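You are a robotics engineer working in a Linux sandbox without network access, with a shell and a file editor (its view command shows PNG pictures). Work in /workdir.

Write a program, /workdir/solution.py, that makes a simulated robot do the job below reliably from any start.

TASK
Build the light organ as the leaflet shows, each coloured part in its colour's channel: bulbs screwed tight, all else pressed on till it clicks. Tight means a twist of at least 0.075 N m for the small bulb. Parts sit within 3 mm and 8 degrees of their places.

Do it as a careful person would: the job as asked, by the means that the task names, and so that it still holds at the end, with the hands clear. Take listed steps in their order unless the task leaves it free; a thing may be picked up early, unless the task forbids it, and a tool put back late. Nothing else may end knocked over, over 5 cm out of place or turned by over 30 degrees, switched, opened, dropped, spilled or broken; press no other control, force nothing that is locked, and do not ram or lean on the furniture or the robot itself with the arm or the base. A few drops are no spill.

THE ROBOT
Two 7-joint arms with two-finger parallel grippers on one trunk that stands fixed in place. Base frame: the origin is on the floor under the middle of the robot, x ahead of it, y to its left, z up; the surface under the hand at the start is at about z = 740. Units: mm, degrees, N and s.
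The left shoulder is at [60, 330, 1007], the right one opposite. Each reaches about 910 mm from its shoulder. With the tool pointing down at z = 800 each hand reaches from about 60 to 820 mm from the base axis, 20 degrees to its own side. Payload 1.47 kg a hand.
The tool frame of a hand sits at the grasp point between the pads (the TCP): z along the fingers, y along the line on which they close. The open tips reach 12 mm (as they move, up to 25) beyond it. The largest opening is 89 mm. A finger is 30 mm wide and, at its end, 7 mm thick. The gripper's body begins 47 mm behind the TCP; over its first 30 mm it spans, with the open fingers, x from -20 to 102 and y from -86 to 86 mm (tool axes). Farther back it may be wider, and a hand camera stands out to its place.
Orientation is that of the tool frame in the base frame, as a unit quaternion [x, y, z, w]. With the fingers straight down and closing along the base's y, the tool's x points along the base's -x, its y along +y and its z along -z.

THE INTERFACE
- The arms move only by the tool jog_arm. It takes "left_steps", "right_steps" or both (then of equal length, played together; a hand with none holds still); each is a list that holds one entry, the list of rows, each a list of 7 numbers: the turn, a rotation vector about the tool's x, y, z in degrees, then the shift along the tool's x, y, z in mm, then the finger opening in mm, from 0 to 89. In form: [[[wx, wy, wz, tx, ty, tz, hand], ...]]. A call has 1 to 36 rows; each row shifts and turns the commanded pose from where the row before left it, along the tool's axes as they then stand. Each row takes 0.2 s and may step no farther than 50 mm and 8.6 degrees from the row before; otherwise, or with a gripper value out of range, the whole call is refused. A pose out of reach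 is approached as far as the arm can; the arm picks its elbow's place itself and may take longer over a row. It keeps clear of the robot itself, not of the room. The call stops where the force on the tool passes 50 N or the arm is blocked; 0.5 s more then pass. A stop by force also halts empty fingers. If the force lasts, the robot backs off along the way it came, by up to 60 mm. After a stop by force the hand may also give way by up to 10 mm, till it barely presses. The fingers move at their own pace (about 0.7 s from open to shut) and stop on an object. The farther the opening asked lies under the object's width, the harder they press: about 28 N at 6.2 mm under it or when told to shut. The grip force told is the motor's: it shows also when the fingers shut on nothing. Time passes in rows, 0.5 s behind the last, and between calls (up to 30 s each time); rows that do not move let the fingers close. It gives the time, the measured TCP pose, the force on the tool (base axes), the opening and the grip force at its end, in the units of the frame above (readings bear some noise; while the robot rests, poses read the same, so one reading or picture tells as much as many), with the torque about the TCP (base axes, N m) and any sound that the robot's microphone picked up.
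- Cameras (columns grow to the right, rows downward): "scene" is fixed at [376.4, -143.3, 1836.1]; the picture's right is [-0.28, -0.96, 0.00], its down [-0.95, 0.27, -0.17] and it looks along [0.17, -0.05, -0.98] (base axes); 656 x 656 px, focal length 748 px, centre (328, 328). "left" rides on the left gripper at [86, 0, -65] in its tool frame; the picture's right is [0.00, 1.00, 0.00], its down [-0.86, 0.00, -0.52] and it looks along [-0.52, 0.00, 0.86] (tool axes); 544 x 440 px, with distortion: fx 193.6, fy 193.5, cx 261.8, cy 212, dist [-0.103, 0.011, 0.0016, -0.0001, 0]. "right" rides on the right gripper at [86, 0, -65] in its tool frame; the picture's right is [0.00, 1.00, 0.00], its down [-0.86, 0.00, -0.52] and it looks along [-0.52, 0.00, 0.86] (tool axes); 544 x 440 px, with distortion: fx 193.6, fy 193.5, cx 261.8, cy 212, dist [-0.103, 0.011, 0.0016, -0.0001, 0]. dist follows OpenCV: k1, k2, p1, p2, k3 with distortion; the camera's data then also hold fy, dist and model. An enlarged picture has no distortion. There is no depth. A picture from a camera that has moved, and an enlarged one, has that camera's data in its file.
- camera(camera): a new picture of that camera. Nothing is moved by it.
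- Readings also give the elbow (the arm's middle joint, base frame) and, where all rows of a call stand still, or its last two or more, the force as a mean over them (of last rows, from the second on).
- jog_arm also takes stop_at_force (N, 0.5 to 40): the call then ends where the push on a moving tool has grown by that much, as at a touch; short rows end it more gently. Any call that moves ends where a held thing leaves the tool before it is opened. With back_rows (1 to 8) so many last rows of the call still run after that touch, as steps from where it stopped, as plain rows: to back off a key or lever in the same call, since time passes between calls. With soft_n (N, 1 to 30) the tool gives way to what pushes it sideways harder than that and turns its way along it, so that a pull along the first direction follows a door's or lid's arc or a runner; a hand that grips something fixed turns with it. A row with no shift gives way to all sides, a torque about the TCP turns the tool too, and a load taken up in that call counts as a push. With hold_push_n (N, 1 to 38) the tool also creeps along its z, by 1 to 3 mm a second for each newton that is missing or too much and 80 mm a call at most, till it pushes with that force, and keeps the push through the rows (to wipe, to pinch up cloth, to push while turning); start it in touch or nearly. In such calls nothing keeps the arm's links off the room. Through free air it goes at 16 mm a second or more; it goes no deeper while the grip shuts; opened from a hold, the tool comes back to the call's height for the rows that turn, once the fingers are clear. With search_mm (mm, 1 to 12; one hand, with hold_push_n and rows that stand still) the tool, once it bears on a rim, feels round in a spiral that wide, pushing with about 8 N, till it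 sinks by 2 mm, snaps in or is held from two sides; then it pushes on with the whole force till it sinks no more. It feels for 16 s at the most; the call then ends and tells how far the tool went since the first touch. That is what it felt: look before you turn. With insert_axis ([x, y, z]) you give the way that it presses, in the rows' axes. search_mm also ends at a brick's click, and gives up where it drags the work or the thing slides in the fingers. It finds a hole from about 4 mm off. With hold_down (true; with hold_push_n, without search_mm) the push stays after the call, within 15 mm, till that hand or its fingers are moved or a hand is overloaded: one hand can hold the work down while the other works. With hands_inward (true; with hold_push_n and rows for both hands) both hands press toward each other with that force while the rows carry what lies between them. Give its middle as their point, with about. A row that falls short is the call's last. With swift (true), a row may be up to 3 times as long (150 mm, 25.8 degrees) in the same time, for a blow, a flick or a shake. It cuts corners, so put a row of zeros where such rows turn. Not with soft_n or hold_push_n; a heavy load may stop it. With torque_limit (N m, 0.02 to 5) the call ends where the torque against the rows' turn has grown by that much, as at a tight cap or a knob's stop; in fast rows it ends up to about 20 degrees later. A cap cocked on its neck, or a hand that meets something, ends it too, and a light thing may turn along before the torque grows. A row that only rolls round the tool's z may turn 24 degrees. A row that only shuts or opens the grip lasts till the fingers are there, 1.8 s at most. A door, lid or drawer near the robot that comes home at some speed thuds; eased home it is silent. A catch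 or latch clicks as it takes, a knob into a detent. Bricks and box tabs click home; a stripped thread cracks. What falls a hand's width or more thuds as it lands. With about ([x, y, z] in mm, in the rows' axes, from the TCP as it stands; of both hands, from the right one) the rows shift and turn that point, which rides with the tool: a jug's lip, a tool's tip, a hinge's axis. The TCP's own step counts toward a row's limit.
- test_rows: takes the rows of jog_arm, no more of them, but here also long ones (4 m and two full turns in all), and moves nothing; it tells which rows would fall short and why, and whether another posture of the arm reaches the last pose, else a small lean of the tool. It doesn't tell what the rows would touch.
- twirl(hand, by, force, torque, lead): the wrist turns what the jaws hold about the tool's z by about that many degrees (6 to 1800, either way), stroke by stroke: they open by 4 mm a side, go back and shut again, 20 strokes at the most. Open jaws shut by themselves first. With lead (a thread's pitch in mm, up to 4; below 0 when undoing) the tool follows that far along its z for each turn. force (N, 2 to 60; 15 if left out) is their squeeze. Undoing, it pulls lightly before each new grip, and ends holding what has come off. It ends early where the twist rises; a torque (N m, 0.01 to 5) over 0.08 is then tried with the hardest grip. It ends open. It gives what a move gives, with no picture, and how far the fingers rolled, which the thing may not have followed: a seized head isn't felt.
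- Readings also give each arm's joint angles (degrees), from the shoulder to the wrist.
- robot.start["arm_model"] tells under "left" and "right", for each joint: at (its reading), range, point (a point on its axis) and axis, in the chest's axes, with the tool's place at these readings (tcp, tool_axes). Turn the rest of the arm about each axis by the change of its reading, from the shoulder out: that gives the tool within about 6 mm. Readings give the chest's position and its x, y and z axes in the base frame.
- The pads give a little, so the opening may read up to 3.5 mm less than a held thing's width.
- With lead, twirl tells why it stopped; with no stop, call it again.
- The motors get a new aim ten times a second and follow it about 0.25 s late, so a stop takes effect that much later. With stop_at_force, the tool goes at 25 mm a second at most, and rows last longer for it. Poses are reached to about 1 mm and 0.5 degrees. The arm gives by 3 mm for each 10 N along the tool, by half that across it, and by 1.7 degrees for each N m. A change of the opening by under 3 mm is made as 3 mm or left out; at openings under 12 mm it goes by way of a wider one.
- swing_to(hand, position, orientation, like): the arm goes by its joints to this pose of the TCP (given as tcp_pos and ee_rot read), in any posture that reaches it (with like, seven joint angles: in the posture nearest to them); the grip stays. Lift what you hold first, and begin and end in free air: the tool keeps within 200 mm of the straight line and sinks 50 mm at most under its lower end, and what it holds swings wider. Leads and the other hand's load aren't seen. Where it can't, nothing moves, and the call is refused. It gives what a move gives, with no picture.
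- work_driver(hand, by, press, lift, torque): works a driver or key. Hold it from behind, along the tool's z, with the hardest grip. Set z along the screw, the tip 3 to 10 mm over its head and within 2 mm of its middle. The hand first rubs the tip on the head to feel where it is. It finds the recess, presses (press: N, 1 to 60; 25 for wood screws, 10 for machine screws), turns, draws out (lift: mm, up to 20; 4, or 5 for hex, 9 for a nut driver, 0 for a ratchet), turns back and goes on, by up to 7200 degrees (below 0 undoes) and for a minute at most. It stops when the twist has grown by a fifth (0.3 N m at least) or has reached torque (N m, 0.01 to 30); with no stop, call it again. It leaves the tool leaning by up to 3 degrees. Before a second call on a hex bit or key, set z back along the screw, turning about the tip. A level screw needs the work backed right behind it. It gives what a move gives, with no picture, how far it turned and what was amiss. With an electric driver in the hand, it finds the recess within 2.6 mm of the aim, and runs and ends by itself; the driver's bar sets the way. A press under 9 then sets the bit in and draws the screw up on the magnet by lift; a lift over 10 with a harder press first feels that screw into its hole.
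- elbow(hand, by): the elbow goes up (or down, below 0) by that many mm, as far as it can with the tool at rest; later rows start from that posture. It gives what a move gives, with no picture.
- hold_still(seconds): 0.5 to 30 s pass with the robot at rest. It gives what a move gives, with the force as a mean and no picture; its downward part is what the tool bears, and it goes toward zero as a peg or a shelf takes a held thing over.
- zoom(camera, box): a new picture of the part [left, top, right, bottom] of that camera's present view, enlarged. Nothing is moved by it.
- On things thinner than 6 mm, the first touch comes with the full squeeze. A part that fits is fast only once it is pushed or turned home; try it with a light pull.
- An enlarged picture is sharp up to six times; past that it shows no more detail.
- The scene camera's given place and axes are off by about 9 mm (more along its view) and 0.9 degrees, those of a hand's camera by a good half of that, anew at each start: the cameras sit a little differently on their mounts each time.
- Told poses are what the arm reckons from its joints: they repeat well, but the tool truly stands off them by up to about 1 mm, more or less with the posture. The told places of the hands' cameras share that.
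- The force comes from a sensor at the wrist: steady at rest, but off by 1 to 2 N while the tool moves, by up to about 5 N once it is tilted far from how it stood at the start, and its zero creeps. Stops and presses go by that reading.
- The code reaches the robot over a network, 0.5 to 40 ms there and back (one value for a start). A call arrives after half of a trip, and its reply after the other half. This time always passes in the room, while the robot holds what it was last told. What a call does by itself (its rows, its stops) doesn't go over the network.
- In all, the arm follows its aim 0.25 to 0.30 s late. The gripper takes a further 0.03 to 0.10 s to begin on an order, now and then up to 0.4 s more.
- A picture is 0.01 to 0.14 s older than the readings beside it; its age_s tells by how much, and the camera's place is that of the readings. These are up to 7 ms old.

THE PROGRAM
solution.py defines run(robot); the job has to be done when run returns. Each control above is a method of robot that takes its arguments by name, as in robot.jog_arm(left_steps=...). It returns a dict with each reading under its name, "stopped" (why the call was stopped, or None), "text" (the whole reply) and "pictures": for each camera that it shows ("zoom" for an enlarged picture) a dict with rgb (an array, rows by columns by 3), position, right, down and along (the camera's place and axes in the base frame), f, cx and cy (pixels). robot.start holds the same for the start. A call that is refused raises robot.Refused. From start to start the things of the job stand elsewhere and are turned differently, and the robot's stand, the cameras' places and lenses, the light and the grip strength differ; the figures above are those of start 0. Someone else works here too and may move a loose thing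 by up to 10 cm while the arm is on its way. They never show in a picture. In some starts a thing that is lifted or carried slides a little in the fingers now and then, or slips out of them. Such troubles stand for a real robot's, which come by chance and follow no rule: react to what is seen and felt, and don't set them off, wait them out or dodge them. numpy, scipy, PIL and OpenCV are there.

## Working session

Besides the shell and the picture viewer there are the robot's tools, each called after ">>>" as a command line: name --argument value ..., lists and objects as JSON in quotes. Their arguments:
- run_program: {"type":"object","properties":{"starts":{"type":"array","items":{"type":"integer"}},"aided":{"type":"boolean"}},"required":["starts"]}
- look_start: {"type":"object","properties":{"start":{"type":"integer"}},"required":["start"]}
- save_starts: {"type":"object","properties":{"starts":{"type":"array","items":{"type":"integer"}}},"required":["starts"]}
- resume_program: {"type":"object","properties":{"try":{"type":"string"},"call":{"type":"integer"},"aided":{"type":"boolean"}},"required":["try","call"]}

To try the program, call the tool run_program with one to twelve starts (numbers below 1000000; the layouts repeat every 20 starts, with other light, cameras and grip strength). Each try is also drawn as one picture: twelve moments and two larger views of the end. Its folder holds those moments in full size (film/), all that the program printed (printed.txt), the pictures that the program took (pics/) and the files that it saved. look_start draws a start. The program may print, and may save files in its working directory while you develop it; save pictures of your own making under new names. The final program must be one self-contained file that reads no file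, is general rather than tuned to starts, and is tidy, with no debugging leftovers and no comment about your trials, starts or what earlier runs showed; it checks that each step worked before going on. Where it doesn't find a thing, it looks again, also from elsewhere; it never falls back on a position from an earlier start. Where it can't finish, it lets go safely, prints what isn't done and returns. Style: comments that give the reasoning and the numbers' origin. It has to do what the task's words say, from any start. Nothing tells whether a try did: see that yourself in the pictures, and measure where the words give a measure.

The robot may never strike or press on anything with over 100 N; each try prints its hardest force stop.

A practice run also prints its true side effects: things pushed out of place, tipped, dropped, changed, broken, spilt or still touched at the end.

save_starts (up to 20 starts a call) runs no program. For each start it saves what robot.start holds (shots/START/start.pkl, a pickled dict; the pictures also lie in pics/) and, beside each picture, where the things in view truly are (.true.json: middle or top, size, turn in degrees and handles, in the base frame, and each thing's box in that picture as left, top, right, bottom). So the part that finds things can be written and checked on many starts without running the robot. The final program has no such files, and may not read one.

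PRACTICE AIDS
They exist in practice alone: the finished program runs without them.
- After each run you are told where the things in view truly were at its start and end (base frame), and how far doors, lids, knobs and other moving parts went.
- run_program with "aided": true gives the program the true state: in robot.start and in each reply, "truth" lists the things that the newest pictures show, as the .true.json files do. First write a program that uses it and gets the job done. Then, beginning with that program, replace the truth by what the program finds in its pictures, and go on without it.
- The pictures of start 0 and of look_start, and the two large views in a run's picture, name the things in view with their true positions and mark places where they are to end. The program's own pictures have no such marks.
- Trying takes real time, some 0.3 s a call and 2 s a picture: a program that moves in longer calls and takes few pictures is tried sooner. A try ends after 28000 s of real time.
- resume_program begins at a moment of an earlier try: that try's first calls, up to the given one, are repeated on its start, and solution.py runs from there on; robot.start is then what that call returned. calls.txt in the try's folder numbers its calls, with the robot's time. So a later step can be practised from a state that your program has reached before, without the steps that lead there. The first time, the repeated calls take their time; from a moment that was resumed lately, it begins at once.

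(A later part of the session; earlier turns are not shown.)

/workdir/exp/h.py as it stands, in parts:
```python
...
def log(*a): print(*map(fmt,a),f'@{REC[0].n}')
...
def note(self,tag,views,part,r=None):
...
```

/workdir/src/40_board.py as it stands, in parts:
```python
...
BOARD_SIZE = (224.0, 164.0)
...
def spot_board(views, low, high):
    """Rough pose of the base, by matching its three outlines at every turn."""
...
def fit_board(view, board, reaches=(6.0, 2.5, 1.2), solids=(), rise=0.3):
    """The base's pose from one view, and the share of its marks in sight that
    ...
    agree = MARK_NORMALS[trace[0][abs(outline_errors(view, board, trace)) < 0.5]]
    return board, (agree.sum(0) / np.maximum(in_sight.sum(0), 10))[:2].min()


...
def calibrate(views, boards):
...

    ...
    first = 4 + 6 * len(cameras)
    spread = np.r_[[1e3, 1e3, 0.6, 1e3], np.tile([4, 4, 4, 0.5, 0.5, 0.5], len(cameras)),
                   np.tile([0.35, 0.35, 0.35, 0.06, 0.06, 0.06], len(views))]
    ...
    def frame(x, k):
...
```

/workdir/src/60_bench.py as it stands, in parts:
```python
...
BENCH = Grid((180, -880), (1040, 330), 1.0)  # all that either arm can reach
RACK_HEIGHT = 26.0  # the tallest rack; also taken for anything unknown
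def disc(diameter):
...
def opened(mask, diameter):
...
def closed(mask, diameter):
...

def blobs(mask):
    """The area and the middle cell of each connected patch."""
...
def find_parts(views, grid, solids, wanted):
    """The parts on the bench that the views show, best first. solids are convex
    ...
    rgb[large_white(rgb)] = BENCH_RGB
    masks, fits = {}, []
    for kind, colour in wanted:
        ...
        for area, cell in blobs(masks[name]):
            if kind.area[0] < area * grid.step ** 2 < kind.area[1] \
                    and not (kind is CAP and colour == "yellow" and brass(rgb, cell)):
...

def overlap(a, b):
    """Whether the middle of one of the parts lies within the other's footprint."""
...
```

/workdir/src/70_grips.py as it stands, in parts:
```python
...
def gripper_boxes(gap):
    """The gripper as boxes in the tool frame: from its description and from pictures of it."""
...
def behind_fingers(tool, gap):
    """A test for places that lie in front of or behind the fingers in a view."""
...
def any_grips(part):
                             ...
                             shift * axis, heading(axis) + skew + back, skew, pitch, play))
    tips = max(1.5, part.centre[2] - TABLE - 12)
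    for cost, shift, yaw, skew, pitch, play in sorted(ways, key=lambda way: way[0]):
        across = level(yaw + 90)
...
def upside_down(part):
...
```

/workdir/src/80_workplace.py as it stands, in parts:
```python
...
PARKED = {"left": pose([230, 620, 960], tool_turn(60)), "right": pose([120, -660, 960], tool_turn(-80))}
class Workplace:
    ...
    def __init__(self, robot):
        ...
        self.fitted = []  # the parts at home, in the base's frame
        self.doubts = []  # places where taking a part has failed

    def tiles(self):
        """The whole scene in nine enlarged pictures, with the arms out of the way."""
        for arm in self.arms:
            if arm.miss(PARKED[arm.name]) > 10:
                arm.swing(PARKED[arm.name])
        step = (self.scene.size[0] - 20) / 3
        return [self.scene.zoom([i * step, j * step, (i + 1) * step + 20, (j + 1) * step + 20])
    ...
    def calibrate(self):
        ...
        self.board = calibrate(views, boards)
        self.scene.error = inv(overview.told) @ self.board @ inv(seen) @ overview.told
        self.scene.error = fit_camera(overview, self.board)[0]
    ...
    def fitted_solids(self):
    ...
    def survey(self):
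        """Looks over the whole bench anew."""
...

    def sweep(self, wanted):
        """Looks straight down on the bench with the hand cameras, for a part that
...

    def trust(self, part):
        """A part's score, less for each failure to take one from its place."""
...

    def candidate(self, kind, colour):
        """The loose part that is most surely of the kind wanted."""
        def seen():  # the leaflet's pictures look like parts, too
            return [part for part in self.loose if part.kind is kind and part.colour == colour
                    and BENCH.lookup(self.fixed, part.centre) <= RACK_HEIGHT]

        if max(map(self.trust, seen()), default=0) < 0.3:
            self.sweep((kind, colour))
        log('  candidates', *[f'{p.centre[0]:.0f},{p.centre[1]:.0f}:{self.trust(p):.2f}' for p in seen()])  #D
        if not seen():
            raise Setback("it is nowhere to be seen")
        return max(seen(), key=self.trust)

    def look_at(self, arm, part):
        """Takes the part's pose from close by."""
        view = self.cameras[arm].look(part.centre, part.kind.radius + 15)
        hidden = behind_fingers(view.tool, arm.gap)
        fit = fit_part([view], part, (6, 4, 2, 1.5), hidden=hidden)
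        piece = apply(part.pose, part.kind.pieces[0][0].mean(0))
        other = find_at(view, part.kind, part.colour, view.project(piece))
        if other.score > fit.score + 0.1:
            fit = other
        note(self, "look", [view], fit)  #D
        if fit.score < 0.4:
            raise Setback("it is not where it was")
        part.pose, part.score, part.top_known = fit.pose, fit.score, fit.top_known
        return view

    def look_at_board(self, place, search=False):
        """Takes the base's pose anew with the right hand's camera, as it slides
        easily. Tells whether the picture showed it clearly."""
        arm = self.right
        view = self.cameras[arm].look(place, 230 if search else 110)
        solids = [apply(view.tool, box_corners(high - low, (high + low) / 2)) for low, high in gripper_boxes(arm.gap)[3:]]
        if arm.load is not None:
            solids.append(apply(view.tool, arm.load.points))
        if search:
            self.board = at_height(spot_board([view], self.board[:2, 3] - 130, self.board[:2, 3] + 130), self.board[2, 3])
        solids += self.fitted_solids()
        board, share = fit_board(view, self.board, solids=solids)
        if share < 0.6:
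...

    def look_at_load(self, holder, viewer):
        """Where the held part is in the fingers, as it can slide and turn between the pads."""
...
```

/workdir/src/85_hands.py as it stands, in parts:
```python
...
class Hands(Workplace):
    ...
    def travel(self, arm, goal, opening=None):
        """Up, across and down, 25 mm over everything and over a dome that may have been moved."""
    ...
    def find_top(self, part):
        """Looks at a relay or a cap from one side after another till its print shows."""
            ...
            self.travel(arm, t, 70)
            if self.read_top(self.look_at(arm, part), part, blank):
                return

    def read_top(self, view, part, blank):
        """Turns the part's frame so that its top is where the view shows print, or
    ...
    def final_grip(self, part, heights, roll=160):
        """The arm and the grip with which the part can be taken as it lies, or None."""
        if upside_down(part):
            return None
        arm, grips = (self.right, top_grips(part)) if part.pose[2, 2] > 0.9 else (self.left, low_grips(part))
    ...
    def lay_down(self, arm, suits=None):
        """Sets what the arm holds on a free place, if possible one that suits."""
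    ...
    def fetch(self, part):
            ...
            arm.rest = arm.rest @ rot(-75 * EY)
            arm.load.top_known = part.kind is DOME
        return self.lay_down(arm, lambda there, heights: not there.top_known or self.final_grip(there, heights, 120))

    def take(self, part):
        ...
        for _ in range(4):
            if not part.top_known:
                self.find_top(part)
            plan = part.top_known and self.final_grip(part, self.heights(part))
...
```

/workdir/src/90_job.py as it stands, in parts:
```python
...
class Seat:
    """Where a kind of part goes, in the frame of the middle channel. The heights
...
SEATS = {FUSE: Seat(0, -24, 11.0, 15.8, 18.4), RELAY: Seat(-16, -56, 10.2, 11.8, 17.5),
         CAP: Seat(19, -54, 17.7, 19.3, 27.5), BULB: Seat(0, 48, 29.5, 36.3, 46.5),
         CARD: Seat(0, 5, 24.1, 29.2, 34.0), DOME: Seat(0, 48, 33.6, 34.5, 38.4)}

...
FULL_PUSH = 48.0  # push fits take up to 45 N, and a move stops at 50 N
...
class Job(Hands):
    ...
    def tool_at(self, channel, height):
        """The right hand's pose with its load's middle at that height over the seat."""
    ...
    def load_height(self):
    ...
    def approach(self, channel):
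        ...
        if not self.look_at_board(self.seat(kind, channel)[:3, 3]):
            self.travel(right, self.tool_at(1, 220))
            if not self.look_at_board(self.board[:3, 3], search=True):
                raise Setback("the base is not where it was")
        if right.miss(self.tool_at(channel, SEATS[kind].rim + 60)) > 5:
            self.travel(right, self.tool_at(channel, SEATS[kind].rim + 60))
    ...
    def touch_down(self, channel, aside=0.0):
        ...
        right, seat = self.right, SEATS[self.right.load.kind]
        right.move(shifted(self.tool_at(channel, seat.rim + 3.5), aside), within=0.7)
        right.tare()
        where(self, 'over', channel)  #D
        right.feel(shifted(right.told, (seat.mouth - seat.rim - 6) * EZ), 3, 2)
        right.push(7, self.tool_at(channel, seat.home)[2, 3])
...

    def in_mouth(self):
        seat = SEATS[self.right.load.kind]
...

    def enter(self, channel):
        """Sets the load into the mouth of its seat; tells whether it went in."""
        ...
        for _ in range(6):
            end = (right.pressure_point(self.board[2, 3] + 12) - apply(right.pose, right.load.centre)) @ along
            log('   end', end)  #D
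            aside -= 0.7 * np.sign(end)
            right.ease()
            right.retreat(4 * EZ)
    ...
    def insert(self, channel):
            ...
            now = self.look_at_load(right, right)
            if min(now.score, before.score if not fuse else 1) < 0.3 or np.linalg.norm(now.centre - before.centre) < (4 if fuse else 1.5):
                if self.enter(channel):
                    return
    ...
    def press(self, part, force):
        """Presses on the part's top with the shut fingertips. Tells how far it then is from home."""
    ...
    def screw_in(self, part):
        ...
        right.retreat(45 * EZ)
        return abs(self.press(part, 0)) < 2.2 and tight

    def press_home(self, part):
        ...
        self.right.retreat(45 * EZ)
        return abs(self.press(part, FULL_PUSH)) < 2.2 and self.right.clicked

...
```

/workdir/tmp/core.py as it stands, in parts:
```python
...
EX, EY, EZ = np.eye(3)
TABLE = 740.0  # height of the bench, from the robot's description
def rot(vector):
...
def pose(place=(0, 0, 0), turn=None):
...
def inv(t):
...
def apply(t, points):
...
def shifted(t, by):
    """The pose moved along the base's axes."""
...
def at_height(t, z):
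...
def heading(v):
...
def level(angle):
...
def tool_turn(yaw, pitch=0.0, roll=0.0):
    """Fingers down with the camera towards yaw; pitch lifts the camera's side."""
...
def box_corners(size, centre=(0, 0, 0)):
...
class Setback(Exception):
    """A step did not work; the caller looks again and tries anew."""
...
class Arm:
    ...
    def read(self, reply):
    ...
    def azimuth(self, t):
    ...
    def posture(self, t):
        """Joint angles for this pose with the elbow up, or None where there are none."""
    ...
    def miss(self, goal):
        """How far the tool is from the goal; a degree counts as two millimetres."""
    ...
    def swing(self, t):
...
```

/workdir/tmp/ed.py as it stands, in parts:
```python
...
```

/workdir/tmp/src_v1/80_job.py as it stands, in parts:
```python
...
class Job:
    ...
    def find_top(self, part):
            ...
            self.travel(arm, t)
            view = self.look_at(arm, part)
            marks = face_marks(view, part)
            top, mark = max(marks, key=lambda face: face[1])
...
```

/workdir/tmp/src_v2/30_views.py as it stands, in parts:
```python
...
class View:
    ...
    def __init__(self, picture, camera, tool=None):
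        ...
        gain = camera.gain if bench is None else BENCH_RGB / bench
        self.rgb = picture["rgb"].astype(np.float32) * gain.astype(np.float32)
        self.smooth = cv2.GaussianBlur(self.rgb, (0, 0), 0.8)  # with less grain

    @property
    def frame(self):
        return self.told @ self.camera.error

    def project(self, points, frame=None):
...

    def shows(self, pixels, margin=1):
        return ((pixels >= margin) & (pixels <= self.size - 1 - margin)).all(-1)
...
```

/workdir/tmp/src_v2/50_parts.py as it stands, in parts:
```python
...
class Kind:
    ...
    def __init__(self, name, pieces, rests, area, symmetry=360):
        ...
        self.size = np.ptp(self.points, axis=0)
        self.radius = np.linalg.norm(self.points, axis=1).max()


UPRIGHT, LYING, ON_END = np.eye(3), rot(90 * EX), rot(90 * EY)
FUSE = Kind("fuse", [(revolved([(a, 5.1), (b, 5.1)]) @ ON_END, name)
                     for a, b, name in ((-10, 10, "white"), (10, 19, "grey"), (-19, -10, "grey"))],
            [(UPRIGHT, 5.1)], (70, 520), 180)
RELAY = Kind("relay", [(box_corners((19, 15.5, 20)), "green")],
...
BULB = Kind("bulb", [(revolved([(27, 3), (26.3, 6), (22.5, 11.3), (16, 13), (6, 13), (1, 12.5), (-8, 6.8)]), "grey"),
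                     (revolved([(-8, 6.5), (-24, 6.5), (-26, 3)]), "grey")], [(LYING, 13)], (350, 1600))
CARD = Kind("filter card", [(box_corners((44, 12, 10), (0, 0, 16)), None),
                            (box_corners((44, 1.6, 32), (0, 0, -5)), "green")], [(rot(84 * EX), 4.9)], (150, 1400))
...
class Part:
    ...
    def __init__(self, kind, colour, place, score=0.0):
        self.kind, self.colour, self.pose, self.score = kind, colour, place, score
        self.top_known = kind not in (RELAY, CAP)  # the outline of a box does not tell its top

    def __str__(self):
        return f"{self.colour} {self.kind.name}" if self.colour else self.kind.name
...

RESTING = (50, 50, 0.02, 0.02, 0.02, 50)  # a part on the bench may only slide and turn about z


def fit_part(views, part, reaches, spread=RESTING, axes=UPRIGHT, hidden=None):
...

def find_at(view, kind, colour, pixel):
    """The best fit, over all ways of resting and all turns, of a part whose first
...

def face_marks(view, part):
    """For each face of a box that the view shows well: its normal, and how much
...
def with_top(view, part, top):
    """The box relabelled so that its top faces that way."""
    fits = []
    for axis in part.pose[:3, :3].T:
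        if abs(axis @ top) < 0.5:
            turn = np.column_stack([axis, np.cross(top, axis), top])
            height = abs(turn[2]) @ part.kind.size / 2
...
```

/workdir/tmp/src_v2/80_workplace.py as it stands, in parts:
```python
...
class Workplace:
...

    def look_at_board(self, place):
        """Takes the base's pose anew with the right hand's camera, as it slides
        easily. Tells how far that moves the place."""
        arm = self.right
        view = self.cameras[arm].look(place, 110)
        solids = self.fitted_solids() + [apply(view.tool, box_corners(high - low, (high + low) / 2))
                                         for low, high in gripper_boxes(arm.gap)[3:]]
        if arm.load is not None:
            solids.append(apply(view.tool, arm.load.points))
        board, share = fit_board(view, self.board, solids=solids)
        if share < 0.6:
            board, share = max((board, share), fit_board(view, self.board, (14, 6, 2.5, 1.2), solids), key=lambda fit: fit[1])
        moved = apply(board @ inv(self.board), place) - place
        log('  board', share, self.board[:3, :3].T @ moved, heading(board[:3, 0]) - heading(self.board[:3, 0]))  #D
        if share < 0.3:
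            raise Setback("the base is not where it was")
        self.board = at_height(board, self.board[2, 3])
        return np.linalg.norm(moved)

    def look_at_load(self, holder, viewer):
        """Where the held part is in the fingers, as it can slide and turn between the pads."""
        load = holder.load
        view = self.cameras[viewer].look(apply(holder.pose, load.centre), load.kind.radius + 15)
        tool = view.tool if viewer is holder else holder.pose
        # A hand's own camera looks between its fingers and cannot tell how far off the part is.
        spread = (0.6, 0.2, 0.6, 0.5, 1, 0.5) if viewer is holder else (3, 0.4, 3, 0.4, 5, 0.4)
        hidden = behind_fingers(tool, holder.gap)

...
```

```bash
cd /workdir && python3 - <<'E'
exec(open('/workdir/tmp/ed.py').read())
sub('40_board.py','[1e3, 1e3, 0.6, 1e3]','[1e3, 1e3, 0.1, 1e3]')
sub('40_board.py','np.maximum(in_sight.sum(0), 10)','np.maximum(in_sight.sum(0), 8)')

f='50_parts.py'
sub(f,'"grey")], [(LYING, 13)], (350, 1600))','"grey")],\n            [(LYING, 13), (UPRIGHT, 26.5)], (350, 1600))')
sub(f,'''  # the outline of a box does not tell its top
''','''  # the outline of a box does not tell its top
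        self.lodged = False  # whether it lies on or against something
''')
sub(f,'''RESTING = (50, 50, 0.02, 0.02, 0.02, 50)  # a part on the bench may only slide and turn about z
''','''RESTING = (50, 50, 0.02, 0.02, 0.02, 50)  # a part on the bench may only slide and turn about z
FREE = (10, 10, 4, 8, 8, 50)  # one that lies on something may tilt as well
''')
between(f,'def find_at','def face_marks','''def best_fit(views, kind, colour, place, spread):
    """The best fit over all ways of resting and all turns. place gives the middle
    of the part's first piece from the height that this has in a way of resting."""
    fits, piece = [], kind.pieces[0][0]
    for (rest, height), yaw in product(kind.rests, range(0, kind.symmetry, 30)):
        turn = rot(yaw * EZ) @ rest
        offset = turn @ (piece.min(0) + piece.max(0)) / 2
        guess = Part(kind, colour, pose(place(TABLE + height + offset[2]) - offset, turn))
        fits.append(fit_part(views, guess, (kind.radius / 3, kind.radius / 5), spread))
    fits.sort(key=lambda part: -part.score)
    return max((fit_part(views, part, (4, 3, 2, 1.5), spread) for part in fits[:4]), key=lambda part: part.score)


def find_at(view, kind, colour, pixel):
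    """A part on the bench whose first piece is seen round that pixel."""
    return best_fit([view], kind, colour, lambda z: view.on_plane(pixel, z), RESTING)


''')
sub(f,'''        self.radius = np.linalg.norm(self.points, axis=1).max()
''','''        self.radius = np.linalg.norm(self.points, axis=1).max()

    def mask(self, rgb, colour):
        """The pixels of the first piece's tone."""
        name = self.pieces[0][1] or colour
        return tone(rgb, "white" if name == "grey" else name) > 0.4
''')

f='60_bench.py'
between(f,'    masks, fits = {}, []','            if kind.area[0]','''    fits = []
    for kind, colour in wanted:
        for area, cell in blobs(tidied(kind.mask(rgb, colour))):
''')
sub(f,'def blobs','''def tidied(mask):
    """Closing bridges a cap's stripe; opening drops specks and the tape's edges."""
    return opened(closed(opened(mask, 3), 4), 5)


def blobs''')
sub(f,'def overlap','''def find_lodged(views, grid, kind, colour):
    """A part that lies on or against something, or None. Laid flat on the plane
    at the part's height, views from different sides show it in the same place."""
    masks, best = [kind.mask(view.smooth, colour).astype(np.float32) for view in views], (0, None)
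    for z in TABLE + np.arange(4, 90, 3):
        for area, cell in blobs(tidied(np.min([grid.warp(view, mask, z) for view, mask in zip(views, masks)], 0) > 0.5)):
            if max(best[0], kind.area[0] / 2) < area < kind.area[1]:
                best = (area, np.r_[grid.place(cell), z])
    if best[1] is None:
        return None
    part = best_fit(views, kind, colour, lambda z: best[1], FREE)
    part.lodged = True
    return part


def overlap''')

f='30_views.py'
sub(f,'''        self.rgb = picture["rgb"].astype(np.float32) * gain.astype(np.float32)
        self.smooth = cv2.GaussianBlur(self.rgb, (0, 0), 0.8)  # with less grain
''','''        self.rgb = picture["rgb"].astype(np.float32) * gain.astype(np.float32)
        self.smooth = cv2.GaussianBlur(self.rgb, (0, 0), 0.8)  # with less grain

    def blank(self, mask):
        """Paints these pixels in the bench's colour."""
        self.rgb[mask] = self.smooth[mask] = BENCH_RGB
''')

f='80_workplace.py'
sub(f,'''        self.doubts = []''','''        self.bare = []  # views of the empty base, each with the base's pose at the time
        self.doubts = []''')
sub(f,'''        self.scene.error = inv(overview''','''        self.bare = [(view, self.board) for view in views]
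        self.scene.error = inv(overview''')
between(f,'    def sweep','    def trust','''    def sweep(self, kind, colour):
        """Looks straight down on the bench with the hand cameras, for a part that
        is hidden from the scene camera or out of its view."""
        self.park()
        views = []
        for arm, rows in ((self.right, (-690, -490, -290)), (self.left, (-100, 80))):
            camera = self.cameras[arm]
            for y, x in product(rows, (330, 530, 730)):
                places = [viewing_pose(np.array([x, y, TABLE]), tool_turn(0, pitch), 380) for pitch in (31, 45, 60)]
                for t in [t for t in places if arm.posture(t) is not None][:1]:
                    arm.swing(t)
                    views.append(camera.zoom([*(0.25 * camera.size), *(0.75 * camera.size)]))
            arm.swing(PARKED[arm.name])
        known = [part for part in self.loose if part.kind is kind]
        self.loose += [part for part in find_parts(views, BENCH, self.solids(), [(kind, colour)])
                       if not any(overlap(part, other) for other in known)]

    def search_base(self, kind, colour):
        """Looks for a part that has fallen on the base. Two of the views of the empty
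        base are taken again, and all that is as it was, or fitted since, is blanked."""
        self.park()
        views = []
        for bare, board in sorted(self.bare, key=lambda old: old[0].frame[2, 3]):
            arm, t = bare.camera.arm, self.board @ inv(board) @ bare.tool
            if len(views) == 2 or arm.posture(t) is None:
                continue
            arm.swing(t)
            view = bare.camera.look(self.board[:3, 3], 130)
            now = fit_board(view, self.board, solids=self.fitted_solids())[0]
            corners = box_corners((*BOARD_SIZE, 0))[::2]
            warp = cv2.getPerspectiveTransform(bare.project(apply(board, corners)).astype(np.float32),
                                               view.project(apply(now, corners)).astype(np.float32))
            old = cv2.warpPerspective(bare.smooth, warp, view.rgb.shape[1::-1])
            # Shadows darken by up to a third, and edges shift by a few pixels.
            same = ((view.smooth < cv2.dilate(old, disc(5)) + 25) & (view.smooth > cv2.erode(old, disc(5)) / 1.5 - 10)).all(-1)
            blank = ~closed(opened(~same, 3), 15)
            for points in self.fitted_solids():
                blank |= view.cover(apply(now @ inv(self.board), points), 1.5)
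            view.blank(blank | ~view.cover(apply(now, box_corners((*BOARD_SIZE, 60), 8 * EZ)), 25))
            views.append(view)
            self.park()
        part = len(views) == 2 and find_lodged(views, Grid(self.board[:2, 3] - 150, self.board[:2, 3] + 150, 1.0), kind, colour)
        note(self, "base", views, part or Part(kind, colour, self.board), None if part else 130)  #D
        if part and part.score > 0.35 and apply(inv(self.board), part.centre)[2] > 0:
            self.loose = [other for other in self.loose if not overlap(part, other)] + [part]

''')
sub(f,'''    def tiles(self):
        """The whole scene in nine enlarged pictures, with the arms out of the way."""
        for arm in self.arms:
            if arm.miss(PARKED[arm.name]) > 10:
                arm.swing(PARKED[arm.name])
''','''    def park(self):
        for arm in self.arms:
            if arm.miss(PARKED[arm.name]) > 10:
                arm.swing(PARKED[arm.name])

    def tiles(self):
        """The whole scene in nine enlarged pictures, with the arms out of the way."""
        self.park()
''')
between(f,'    def candidate','    def look_at_board','''    def candidate(self, kind, colour):
        """The loose part that is most surely of the kind wanted. One that lies on
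        the base comes first, as it is in the way."""
        def seen():  # the leaflet's pictures look like parts, too
            return [part for part in self.loose if part.kind is kind and part.colour == colour
                    and BENCH.lookup(self.fixed, part.centre) <= RACK_HEIGHT]

        due = 1 if colour else 3 - sum(part.kind is kind for part in self.fitted)
        if sum(part.score > 0.5 for part in seen()) < due or max(map(self.trust, seen())) < 0.3:
            self.search_base(kind, colour)
        if max(map(self.trust, seen()), default=0) < 0.3:
            self.sweep(kind, colour)
        log('  candidates', *[f'{p.centre[0]:.0f},{p.centre[1]:.0f}:{self.trust(p):.2f}{"L"*p.lodged}' for p in seen()])  #D
        if not seen():
            raise Setback("it is nowhere to be seen")
        return max(seen(), key=lambda part: self.trust(part) + 0.4 * part.lodged)

    def look_at(self, arm, part):
        """Takes the part's pose from close by."""
        view = self.cameras[arm].look(part.centre, part.kind.radius + 15)
        fit = fit_part([view], part, (6, 4, 2, 1.5), hidden=behind_fingers(view.tool, arm.gap))
        piece = apply(part.pose, part.kind.pieces[0][0].mean(0))
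        other = find_at(view, part.kind, part.colour, view.project(piece))
        if other.score > fit.score + 0.1:
            fit = other
        note(self, "look", [view], fit)  #D
        if fit.score < 0.7 and self.fixed[BENCH.cover(fit.points, 2)].any():
            fit = self.look_from_aside(arm, fit, view)
        if fit.score < 0.4:
            raise Setback("it is not where it was")
        part.pose, part.score, part.top_known, part.lodged = fit.pose, fit.score, fit.top_known, fit.lodged
        return view

    def look_from_aside(self, arm, part, view):
        """With a second view, tells whether a part that touches a rack is up on it."""
        start = arm.told
        arm.move(shifted(start, 25 * EZ - 50 * level(arm.azimuth(start))))
        views = [view, self.cameras[arm].look(part.centre, part.kind.radius + 25)]
        arm.move(start)
        resting = fit_part(views, part, (4, 3, 2, 1.5))
        lodged = find_lodged(views, Grid(part.centre[:2] - 55, part.centre[:2] + 55, 1.0), part.kind, part.colour)
        log('  aside', resting.score, lodged and lodged.score, lodged and lodged.centre - resting.centre)  #D
        note(self, "aside", views[1:], lodged or resting)  #D
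        return lodged if lodged and lodged.score > resting.score + 0.08 else resting

''')
between(f,'    def look_at_board','    def look_at_load','''    def look_at_board(self, place):
        """Takes the base's pose anew with the right hand's camera, as it slides
        easily; place is where it matters most. Tells whether the picture was clear."""
        arm = self.right
        view = self.cameras[arm].look(0.4 * place + 0.6 * self.board[:3, 3], 120)
        solids = self.fitted_solids() + [apply(view.tool, box_corners(high - low, (high + low) / 2))
                                         for low, high in gripper_boxes(arm.gap)[3:]]
        if arm.load is not None:
            solids.append(apply(view.tool, arm.load.points))
        board, share = fit_board(view, self.board, solids=solids)
        if share < 0.6:
            board, share = max((board, share), fit_board(view, self.board, (14, 6, 2.5, 1.2), solids), key=lambda fit: fit[1])
        log('  board', share, self.board[:3, :3].T @ (apply(board @ inv(self.board), place) - place), heading(board[:3, 0]) - heading(self.board[:3, 0]))  #D
        if share > 0.45:
            self.board = at_height(board, self.board[2, 3])
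        return share > 0.45

    def find_board(self):
        """Looks for the base up to 130 mm from where it was, with the right hand well over it."""
        centre = self.board[:3, 3]
        view = self.cameras[self.right].look(centre, 200)
        old, self.board = self.board, at_height(spot_board([view], centre[:2] - 130, centre[:2] + 130), centre[2])
        if not self.look_at_board(self.board[:3, 3]):
            self.board = old
            raise Setback("the base is not where it was")

''')
sub('30_views.py','''    def shows(self''','''    def cover(self, points, margin):
        """The pixels that a convex thing covers, grown by so many mm."""
        image = np.zeros(self.rgb.shape[:2], np.uint8)
        hull = cv2.convexHull(np.round(self.project(points)).astype(np.int32))
        cv2.fillConvexPoly(image, hull, 1)
        cv2.polylines(image, [hull], True, 1, int(2 * margin / self.mm_per_pixel(points[0])) + 1)
        return image.astype(bool)

    def shows(self''')

f='70_grips.py'
sub(f,"    tips = max(1.5, part.centre[2] - TABLE - 12)\n","    tips = max(part.points[:, 2].min() + 1.5, part.centre[2] - 12, TABLE + 1.5) - TABLE\n")

f='85_hands.py'
sub(f,'''        if upside_down(part):
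            return None''','''        if upside_down(part) or part.lodged:
            return None''')
sub(f,'''        self.look_at(arm, part)

    def grasp''','''        if not part.lodged:
            self.look_at(arm, part)

    def grasp''')
sub(f,'''            if not part.top_known:
                self.find_top(part)''','''            if not part.top_known and not part.lodged:
                self.find_top(part)''')
sub(f,'''            if self.read_top(self.look_at(arm, part), part, blank):''','''            view = self.look_at(arm, part)
            if part.lodged or self.read_top(view, part, blank):''')
sub(f,'''        return self.lay_down(arm, lambda there, heights: not there.top_known or self.final_grip(there, heights, 120))
''','''        there = self.lay_down(arm, lambda there, heights: not there.top_known or self.final_grip(there, heights, 120))
        if part.lodged or upside_down(part):  # it has settled in some way of its own
            self.survey()
            return self.candidate(part.kind, part.colour)
        return there
''')
sub(f,"            arm.load.top_known = part.kind is DOME\n","")
sub(f,"        return self.lay_down(arm, lambda","        return self.lay_down(arm, lambda") if False else None
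sub(f,"lambda there, heights: not there.top_known or self.final_grip(there, heights, 120))","lambda there, heights: not there.top_known or self.final_grip(there, heights, 120))")

f='90_job.py'
sub(f,'''            self.travel(right, self.tool_at(1, 220))
            if not self.look_at_board(self.board[:3, 3], search=True):
                raise Setback("the base is not where it was")
''','''            self.travel(right, self.tool_at(1, 180))
            self.find_board()
''')
sub(f,"seat.rim + 3.5), aside), within=0.7)","seat.rim + 4 + 4 * (right.load.kind is BULB)), aside), within=0.7)")
sub(f,"right.feel(shifted(right.told, (seat.mouth - seat.rim - 6) * EZ), 3, 2)","right.feel(at_height(right.told, self.tool_at(channel, seat.mouth - 2.5)[2, 3]), 3, 2)")
between(f,'    def in_mouth','    def enter','''    def pressed_end(self):
        """How far from the load's middle, along the base, the push on it acts."""
        right = self.right
        return (right.pressure_point(self.board[2, 3] + 12) - apply(right.pose, right.load.centre)) @ self.board[:3, 0]

    def in_mouth(self):
        seat = SEATS[self.right.load.kind]
        limit = min((seat.mouth + seat.rim) / 2, seat.mouth + 3)
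        if self.right.load.kind is FUSE:  # the two heights lie close; on an end plate, that end bears the push
            limit += 0.5 if abs(self.pressed_end()) < 8 else -0.5
        return self.right.clicked or self.load_height() < limit

''')
sub(f,'''            end = (right.pressure_point(self.board[2, 3] + 12) - apply(right.pose, right.load.centre)) @ along
            log('   end', end)  #D
            aside -= 0.7 * np.sign(end)
''','''            log('   end', self.pressed_end())  #D
            aside -= 0.7 * np.sign(self.pressed_end())
''')
between(f,'            if min(now.score, before','                if self.enter','''            # Pale parts are hard to make out against the base; a slide of theirs shows at the touch.
            if min(now.score, before.score) < 0.6 or np.linalg.norm(now.centre - before.centre) < 2.5:
''')
sub(f,"abs(self.press(part, 0)) < 2.2","abs(self.press(part, 0)) < 3")
sub(f,"abs(self.press(part, FULL_PUSH)) < 2.2","abs(self.press(part, FULL_PUSH)) < 3")
sub(f,"Seat(0, 5, 24.1, 29.2, 34.0)","Seat(0, 5, 24.1, 30.0, 35.0)")
sub(f,"Seat(0, 48, 33.6, 34.5, 38.4)","Seat(0, 48, 33.6, 34.2, 38.4)")
E
python3 build.py exp/h.py exp/full.py; grep -h -B1 "  search" runs/015_start*/log.txt | grep -v "^--" | cut -c1-70; grep -n "def fetch" -A26 src/85_hands.py
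```

```text
   light [-1.9 -0.7] 31.76 [0.1 0.0 6.3] @755
   search [-1.5 -2.1] 28.76 [-4.3 0.2 10.8] @759
   light [-0.5 -0.2] 33.01 [-0.6 1.2 6.1] @895
   search [0.6 1.0] 27.51 [-2.0 3.7 7.9] @900
   light [0.8 -0.5] 37.61 [-0.5 -0.4 6.9] @971
   search [0.8 0.1] 35.63 [3.3 -1.2 -1.8] @976
   light [-0.3 -0.4] 36.46 [0.5 -0.6 6.2] @1033
   search [0.2 -0.3] 34.46 [0.1 -0.2 0.3] @1036
   light [0.4 -1.6] 31.71 [0.9 0.1 5.9] @1410
   search [-1.0 -1.0] 28.51 [-2.6 5.3 7.3] @1415
   light [0.3 -1.3] 31.99 [-0.7 -1.0 6.7] @756
   search [0.7 -2.7] 31.5 [0.5 0.0 1.0] @761
157:    def fetch(self, part):
158-        """Takes a part that lies too far away, hemmed in or badly turned with any
159-        grip, and lays it in the middle, where both hands can get at it."""
160-        arm, grip = self.any_grip(part, self.arms)
161-        for _ in range(2):
162-            self.hover(arm, part, grip)
163-            grip = self.any_grip(part, [arm])[1]
164-            if np.allclose(grip.tool[:3, :3], arm.told[:3, :3], atol=0.3):
165-                break
166-        else:
167-            self.travel(arm, shifted(grip.tool, HOVER * EZ))
168-        log('  fetch', arm.name, angle_between(grip.tool[:3, 2], -EZ), 'skew', grip.skew, 'play', (grip.opening - grip.width) / 2, 'clash', clash(grip.tool, grip.opening, self.heights(part)))  #D
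169-        self.grasp(arm, part, grip)
170-        if upside_down(part) and grip.tool[2, 0] > 0.6:
171-            arm.rest = arm.rest @ rot(-75 * EY)
172-        there = self.lay_down(arm, lambda there, heights: not there.top_known or self.final_grip(there, heights, 120))
173-        if part.lodged or upside_down(part):  # it has settled in some way of its own
174-            self.survey()
175-            return self.candidate(part.kind, part.colour)
176-        return there
177-
178-    def take(self, part):
179-        """Ends with the part in the right hand, its top towards the wrist."""
180-        for _ in range(4):
181-            if not part.top_known and not part.lodged:
182-                self.find_top(part)
183-            plan = part.top_known and self.final_grip(part, self.heights(part))
```

```bash
cd /workdir && ls && wc -l src/*.py && cat build.py && cat exp/h.py exp/full.py
```

```text
build.py
exp
pics
runs
shots
solution.py
src
start0
tmp
  112 src/10_geometry.py
  230 src/20_arms.py
  167 src/30_views.py
  175 src/40_board.py
  203 src/50_parts.py
  131 src/60_bench.py
  142 src/70_grips.py
  251 src/80_workplace.py
  246 src/85_hands.py
  281 src/90_job.py
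 1938 total
import sys,glob
src=''.join(open(f).read() for f in sorted(glob.glob('/workdir/src/*.py')))
open('/workdir/tmp/core.py','w').write(src)
for x in sys.argv[1:]: src+='\n\n'+open(x).read()
open('/workdir/solution.py','w').write(src.rstrip()+'\n')
compile(src,'solution.py','exec')
import pickle,time,sys,traceback,re,zlib,io,os
class Rec:
    def __init__(s,robot): s.r=robot; s.start=robot.start; s.Refused=robot.Refused; s.n=0; s.truth=None; s.t=0
    def __getattr__(s,n):
        def f(**k):
            r=getattr(s.r,n)(**k); s.n+=1; s.t=r.get('time',s.t)
            if 'truth' in r: s.truth=r['truth']
            st=r.get('stopped')
            if st and not any(x in st for x in ('as much as was asked','it sank and','twist at the wrist')): print(f"  [{s.n} {n} t={s.t}]",st[:200])
            if r.get('heard') and 'snap' not in str(r['heard']): print(f"  [{s.n} heard]",r['heard'])
            return r
        return f
NOTES=[]; REC=[None]
def fmt(x):
    if isinstance(x,(float,np.floating)): return f'{x:.2f}'.rstrip('0').rstrip('.')
    if isinstance(x,np.ndarray): return '['+' '.join(f'{v:.1f}' for v in x.ravel())+']'
    return str(x)
def log(*a): print(*map(fmt,a),f'@{REC[0].n}')
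def dev_draw(v,part,n=300,r=None):
    p=v.project(part.centre); k=(r or part.kind.radius*1.2+12)/v.mm_per_pixel(part.centre)
    u=np.linspace(-k,k,n); P=np.stack(np.meshgrid(u,u),-1)+p
    im=cv2.remap(v.rgb,P[...,0].astype(np.float32),P[...,1].astype(np.float32),cv2.INTER_CUBIC)*1.2
    for pts,_ in part.kind.pieces:
        pl,px,nn=outline(v,apply(part.pose,pts),part.kind.radius/8)
        for q in (px-p+k)/(2*k)*(n-1): cv2.circle(im,(int(round(q[0])),int(round(q[1]))),1,(255,0,255),-1)
    return im
def note(self,tag,views,part,r=None):
    for v in views:
        im=dev_draw(v,part,r=r); cv2.putText(im,f"{REC[0].n} {tag} {v.camera.name[0]} {part.score:.2f}",(2,14),0,0.5,(255,255,255))
        cv2.imwrite(f'n{REC[0].n:04d}.jpg',np.clip(im,0,255).astype(np.uint8)[...,::-1])
        NOTES.append(dict(tag=tag,n=REC[0].n,score=part.score,cam=v.camera.name,rgb=cv2.imencode('.jpg',np.clip(v.rgb,0,255).astype(np.uint8),[cv2.IMWRITE_JPEG_QUALITY,97,cv2.IMWRITE_JPEG_SAMPLING_FACTOR,0x111111])[1],frame=v.frame,f=v.f,middle=v.middle,tool=v.tool,kind=part.kind.name,colour=part.colour,pose=part.pose,
            tools={a.name:(a.pose,a.gap) for a in self.arms},board=self.board,truth=REC[0].truth))
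def where(self,tag,ch):
    R=self.right; p=inv(self.seat(R.load.kind,ch))@R.pose@R.load.pose
    log('  ',tag,p[:2,3],self.load_height(),R.force-R.free_force)
class Pk(pickle.Pickler):
    def persistent_id(s,o):
        if isinstance(o,Kind): return ('K',o.name)
        if isinstance(o,Rec): return ('R',)
        if isinstance(o,type) and globals().get(o.__name__) is o and o.__name__!='Rotation': return ('C',o.__name__)
class Up(pickle.Unpickler):
    def persistent_load(s,p):
        return {k.name:k for k in SEATS}[p[1]] if p[0]=='K' else REC[0] if p[0]=='R' else globals()[p[1]]
def checkpoint(self,tag):
    log(tag,f't={REC[0].t}'); b=io.BytesIO(); Pk(b).dump(self); open(f'state{REC[0].n}.z','wb').write(zlib.compress(b.getvalue(),1))
def harness(robot,body,state=None):
    out=sys.stdout; sys.stdout=open('log.txt','w',1); np.set_printoptions(suppress=True,precision=2,linewidth=200)
    REC[0]=Rec(robot)
    try:
        if state:
            job=Up(io.BytesIO(zlib.decompress(open(state,'rb').read()))).load(); REC[0].n=int(re.findall(r'state(\d+)',state)[0])
        else: job=Job(REC[0])
        body(job)
    except Exception: traceback.print_exc(file=sys.stdout)
    log('END',f't={REC[0].t}')
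    pickle.dump(NOTES,open('notes.pkl','wb')); sys.stdout=out
def run(robot): harness(robot,lambda job:job.build())
```

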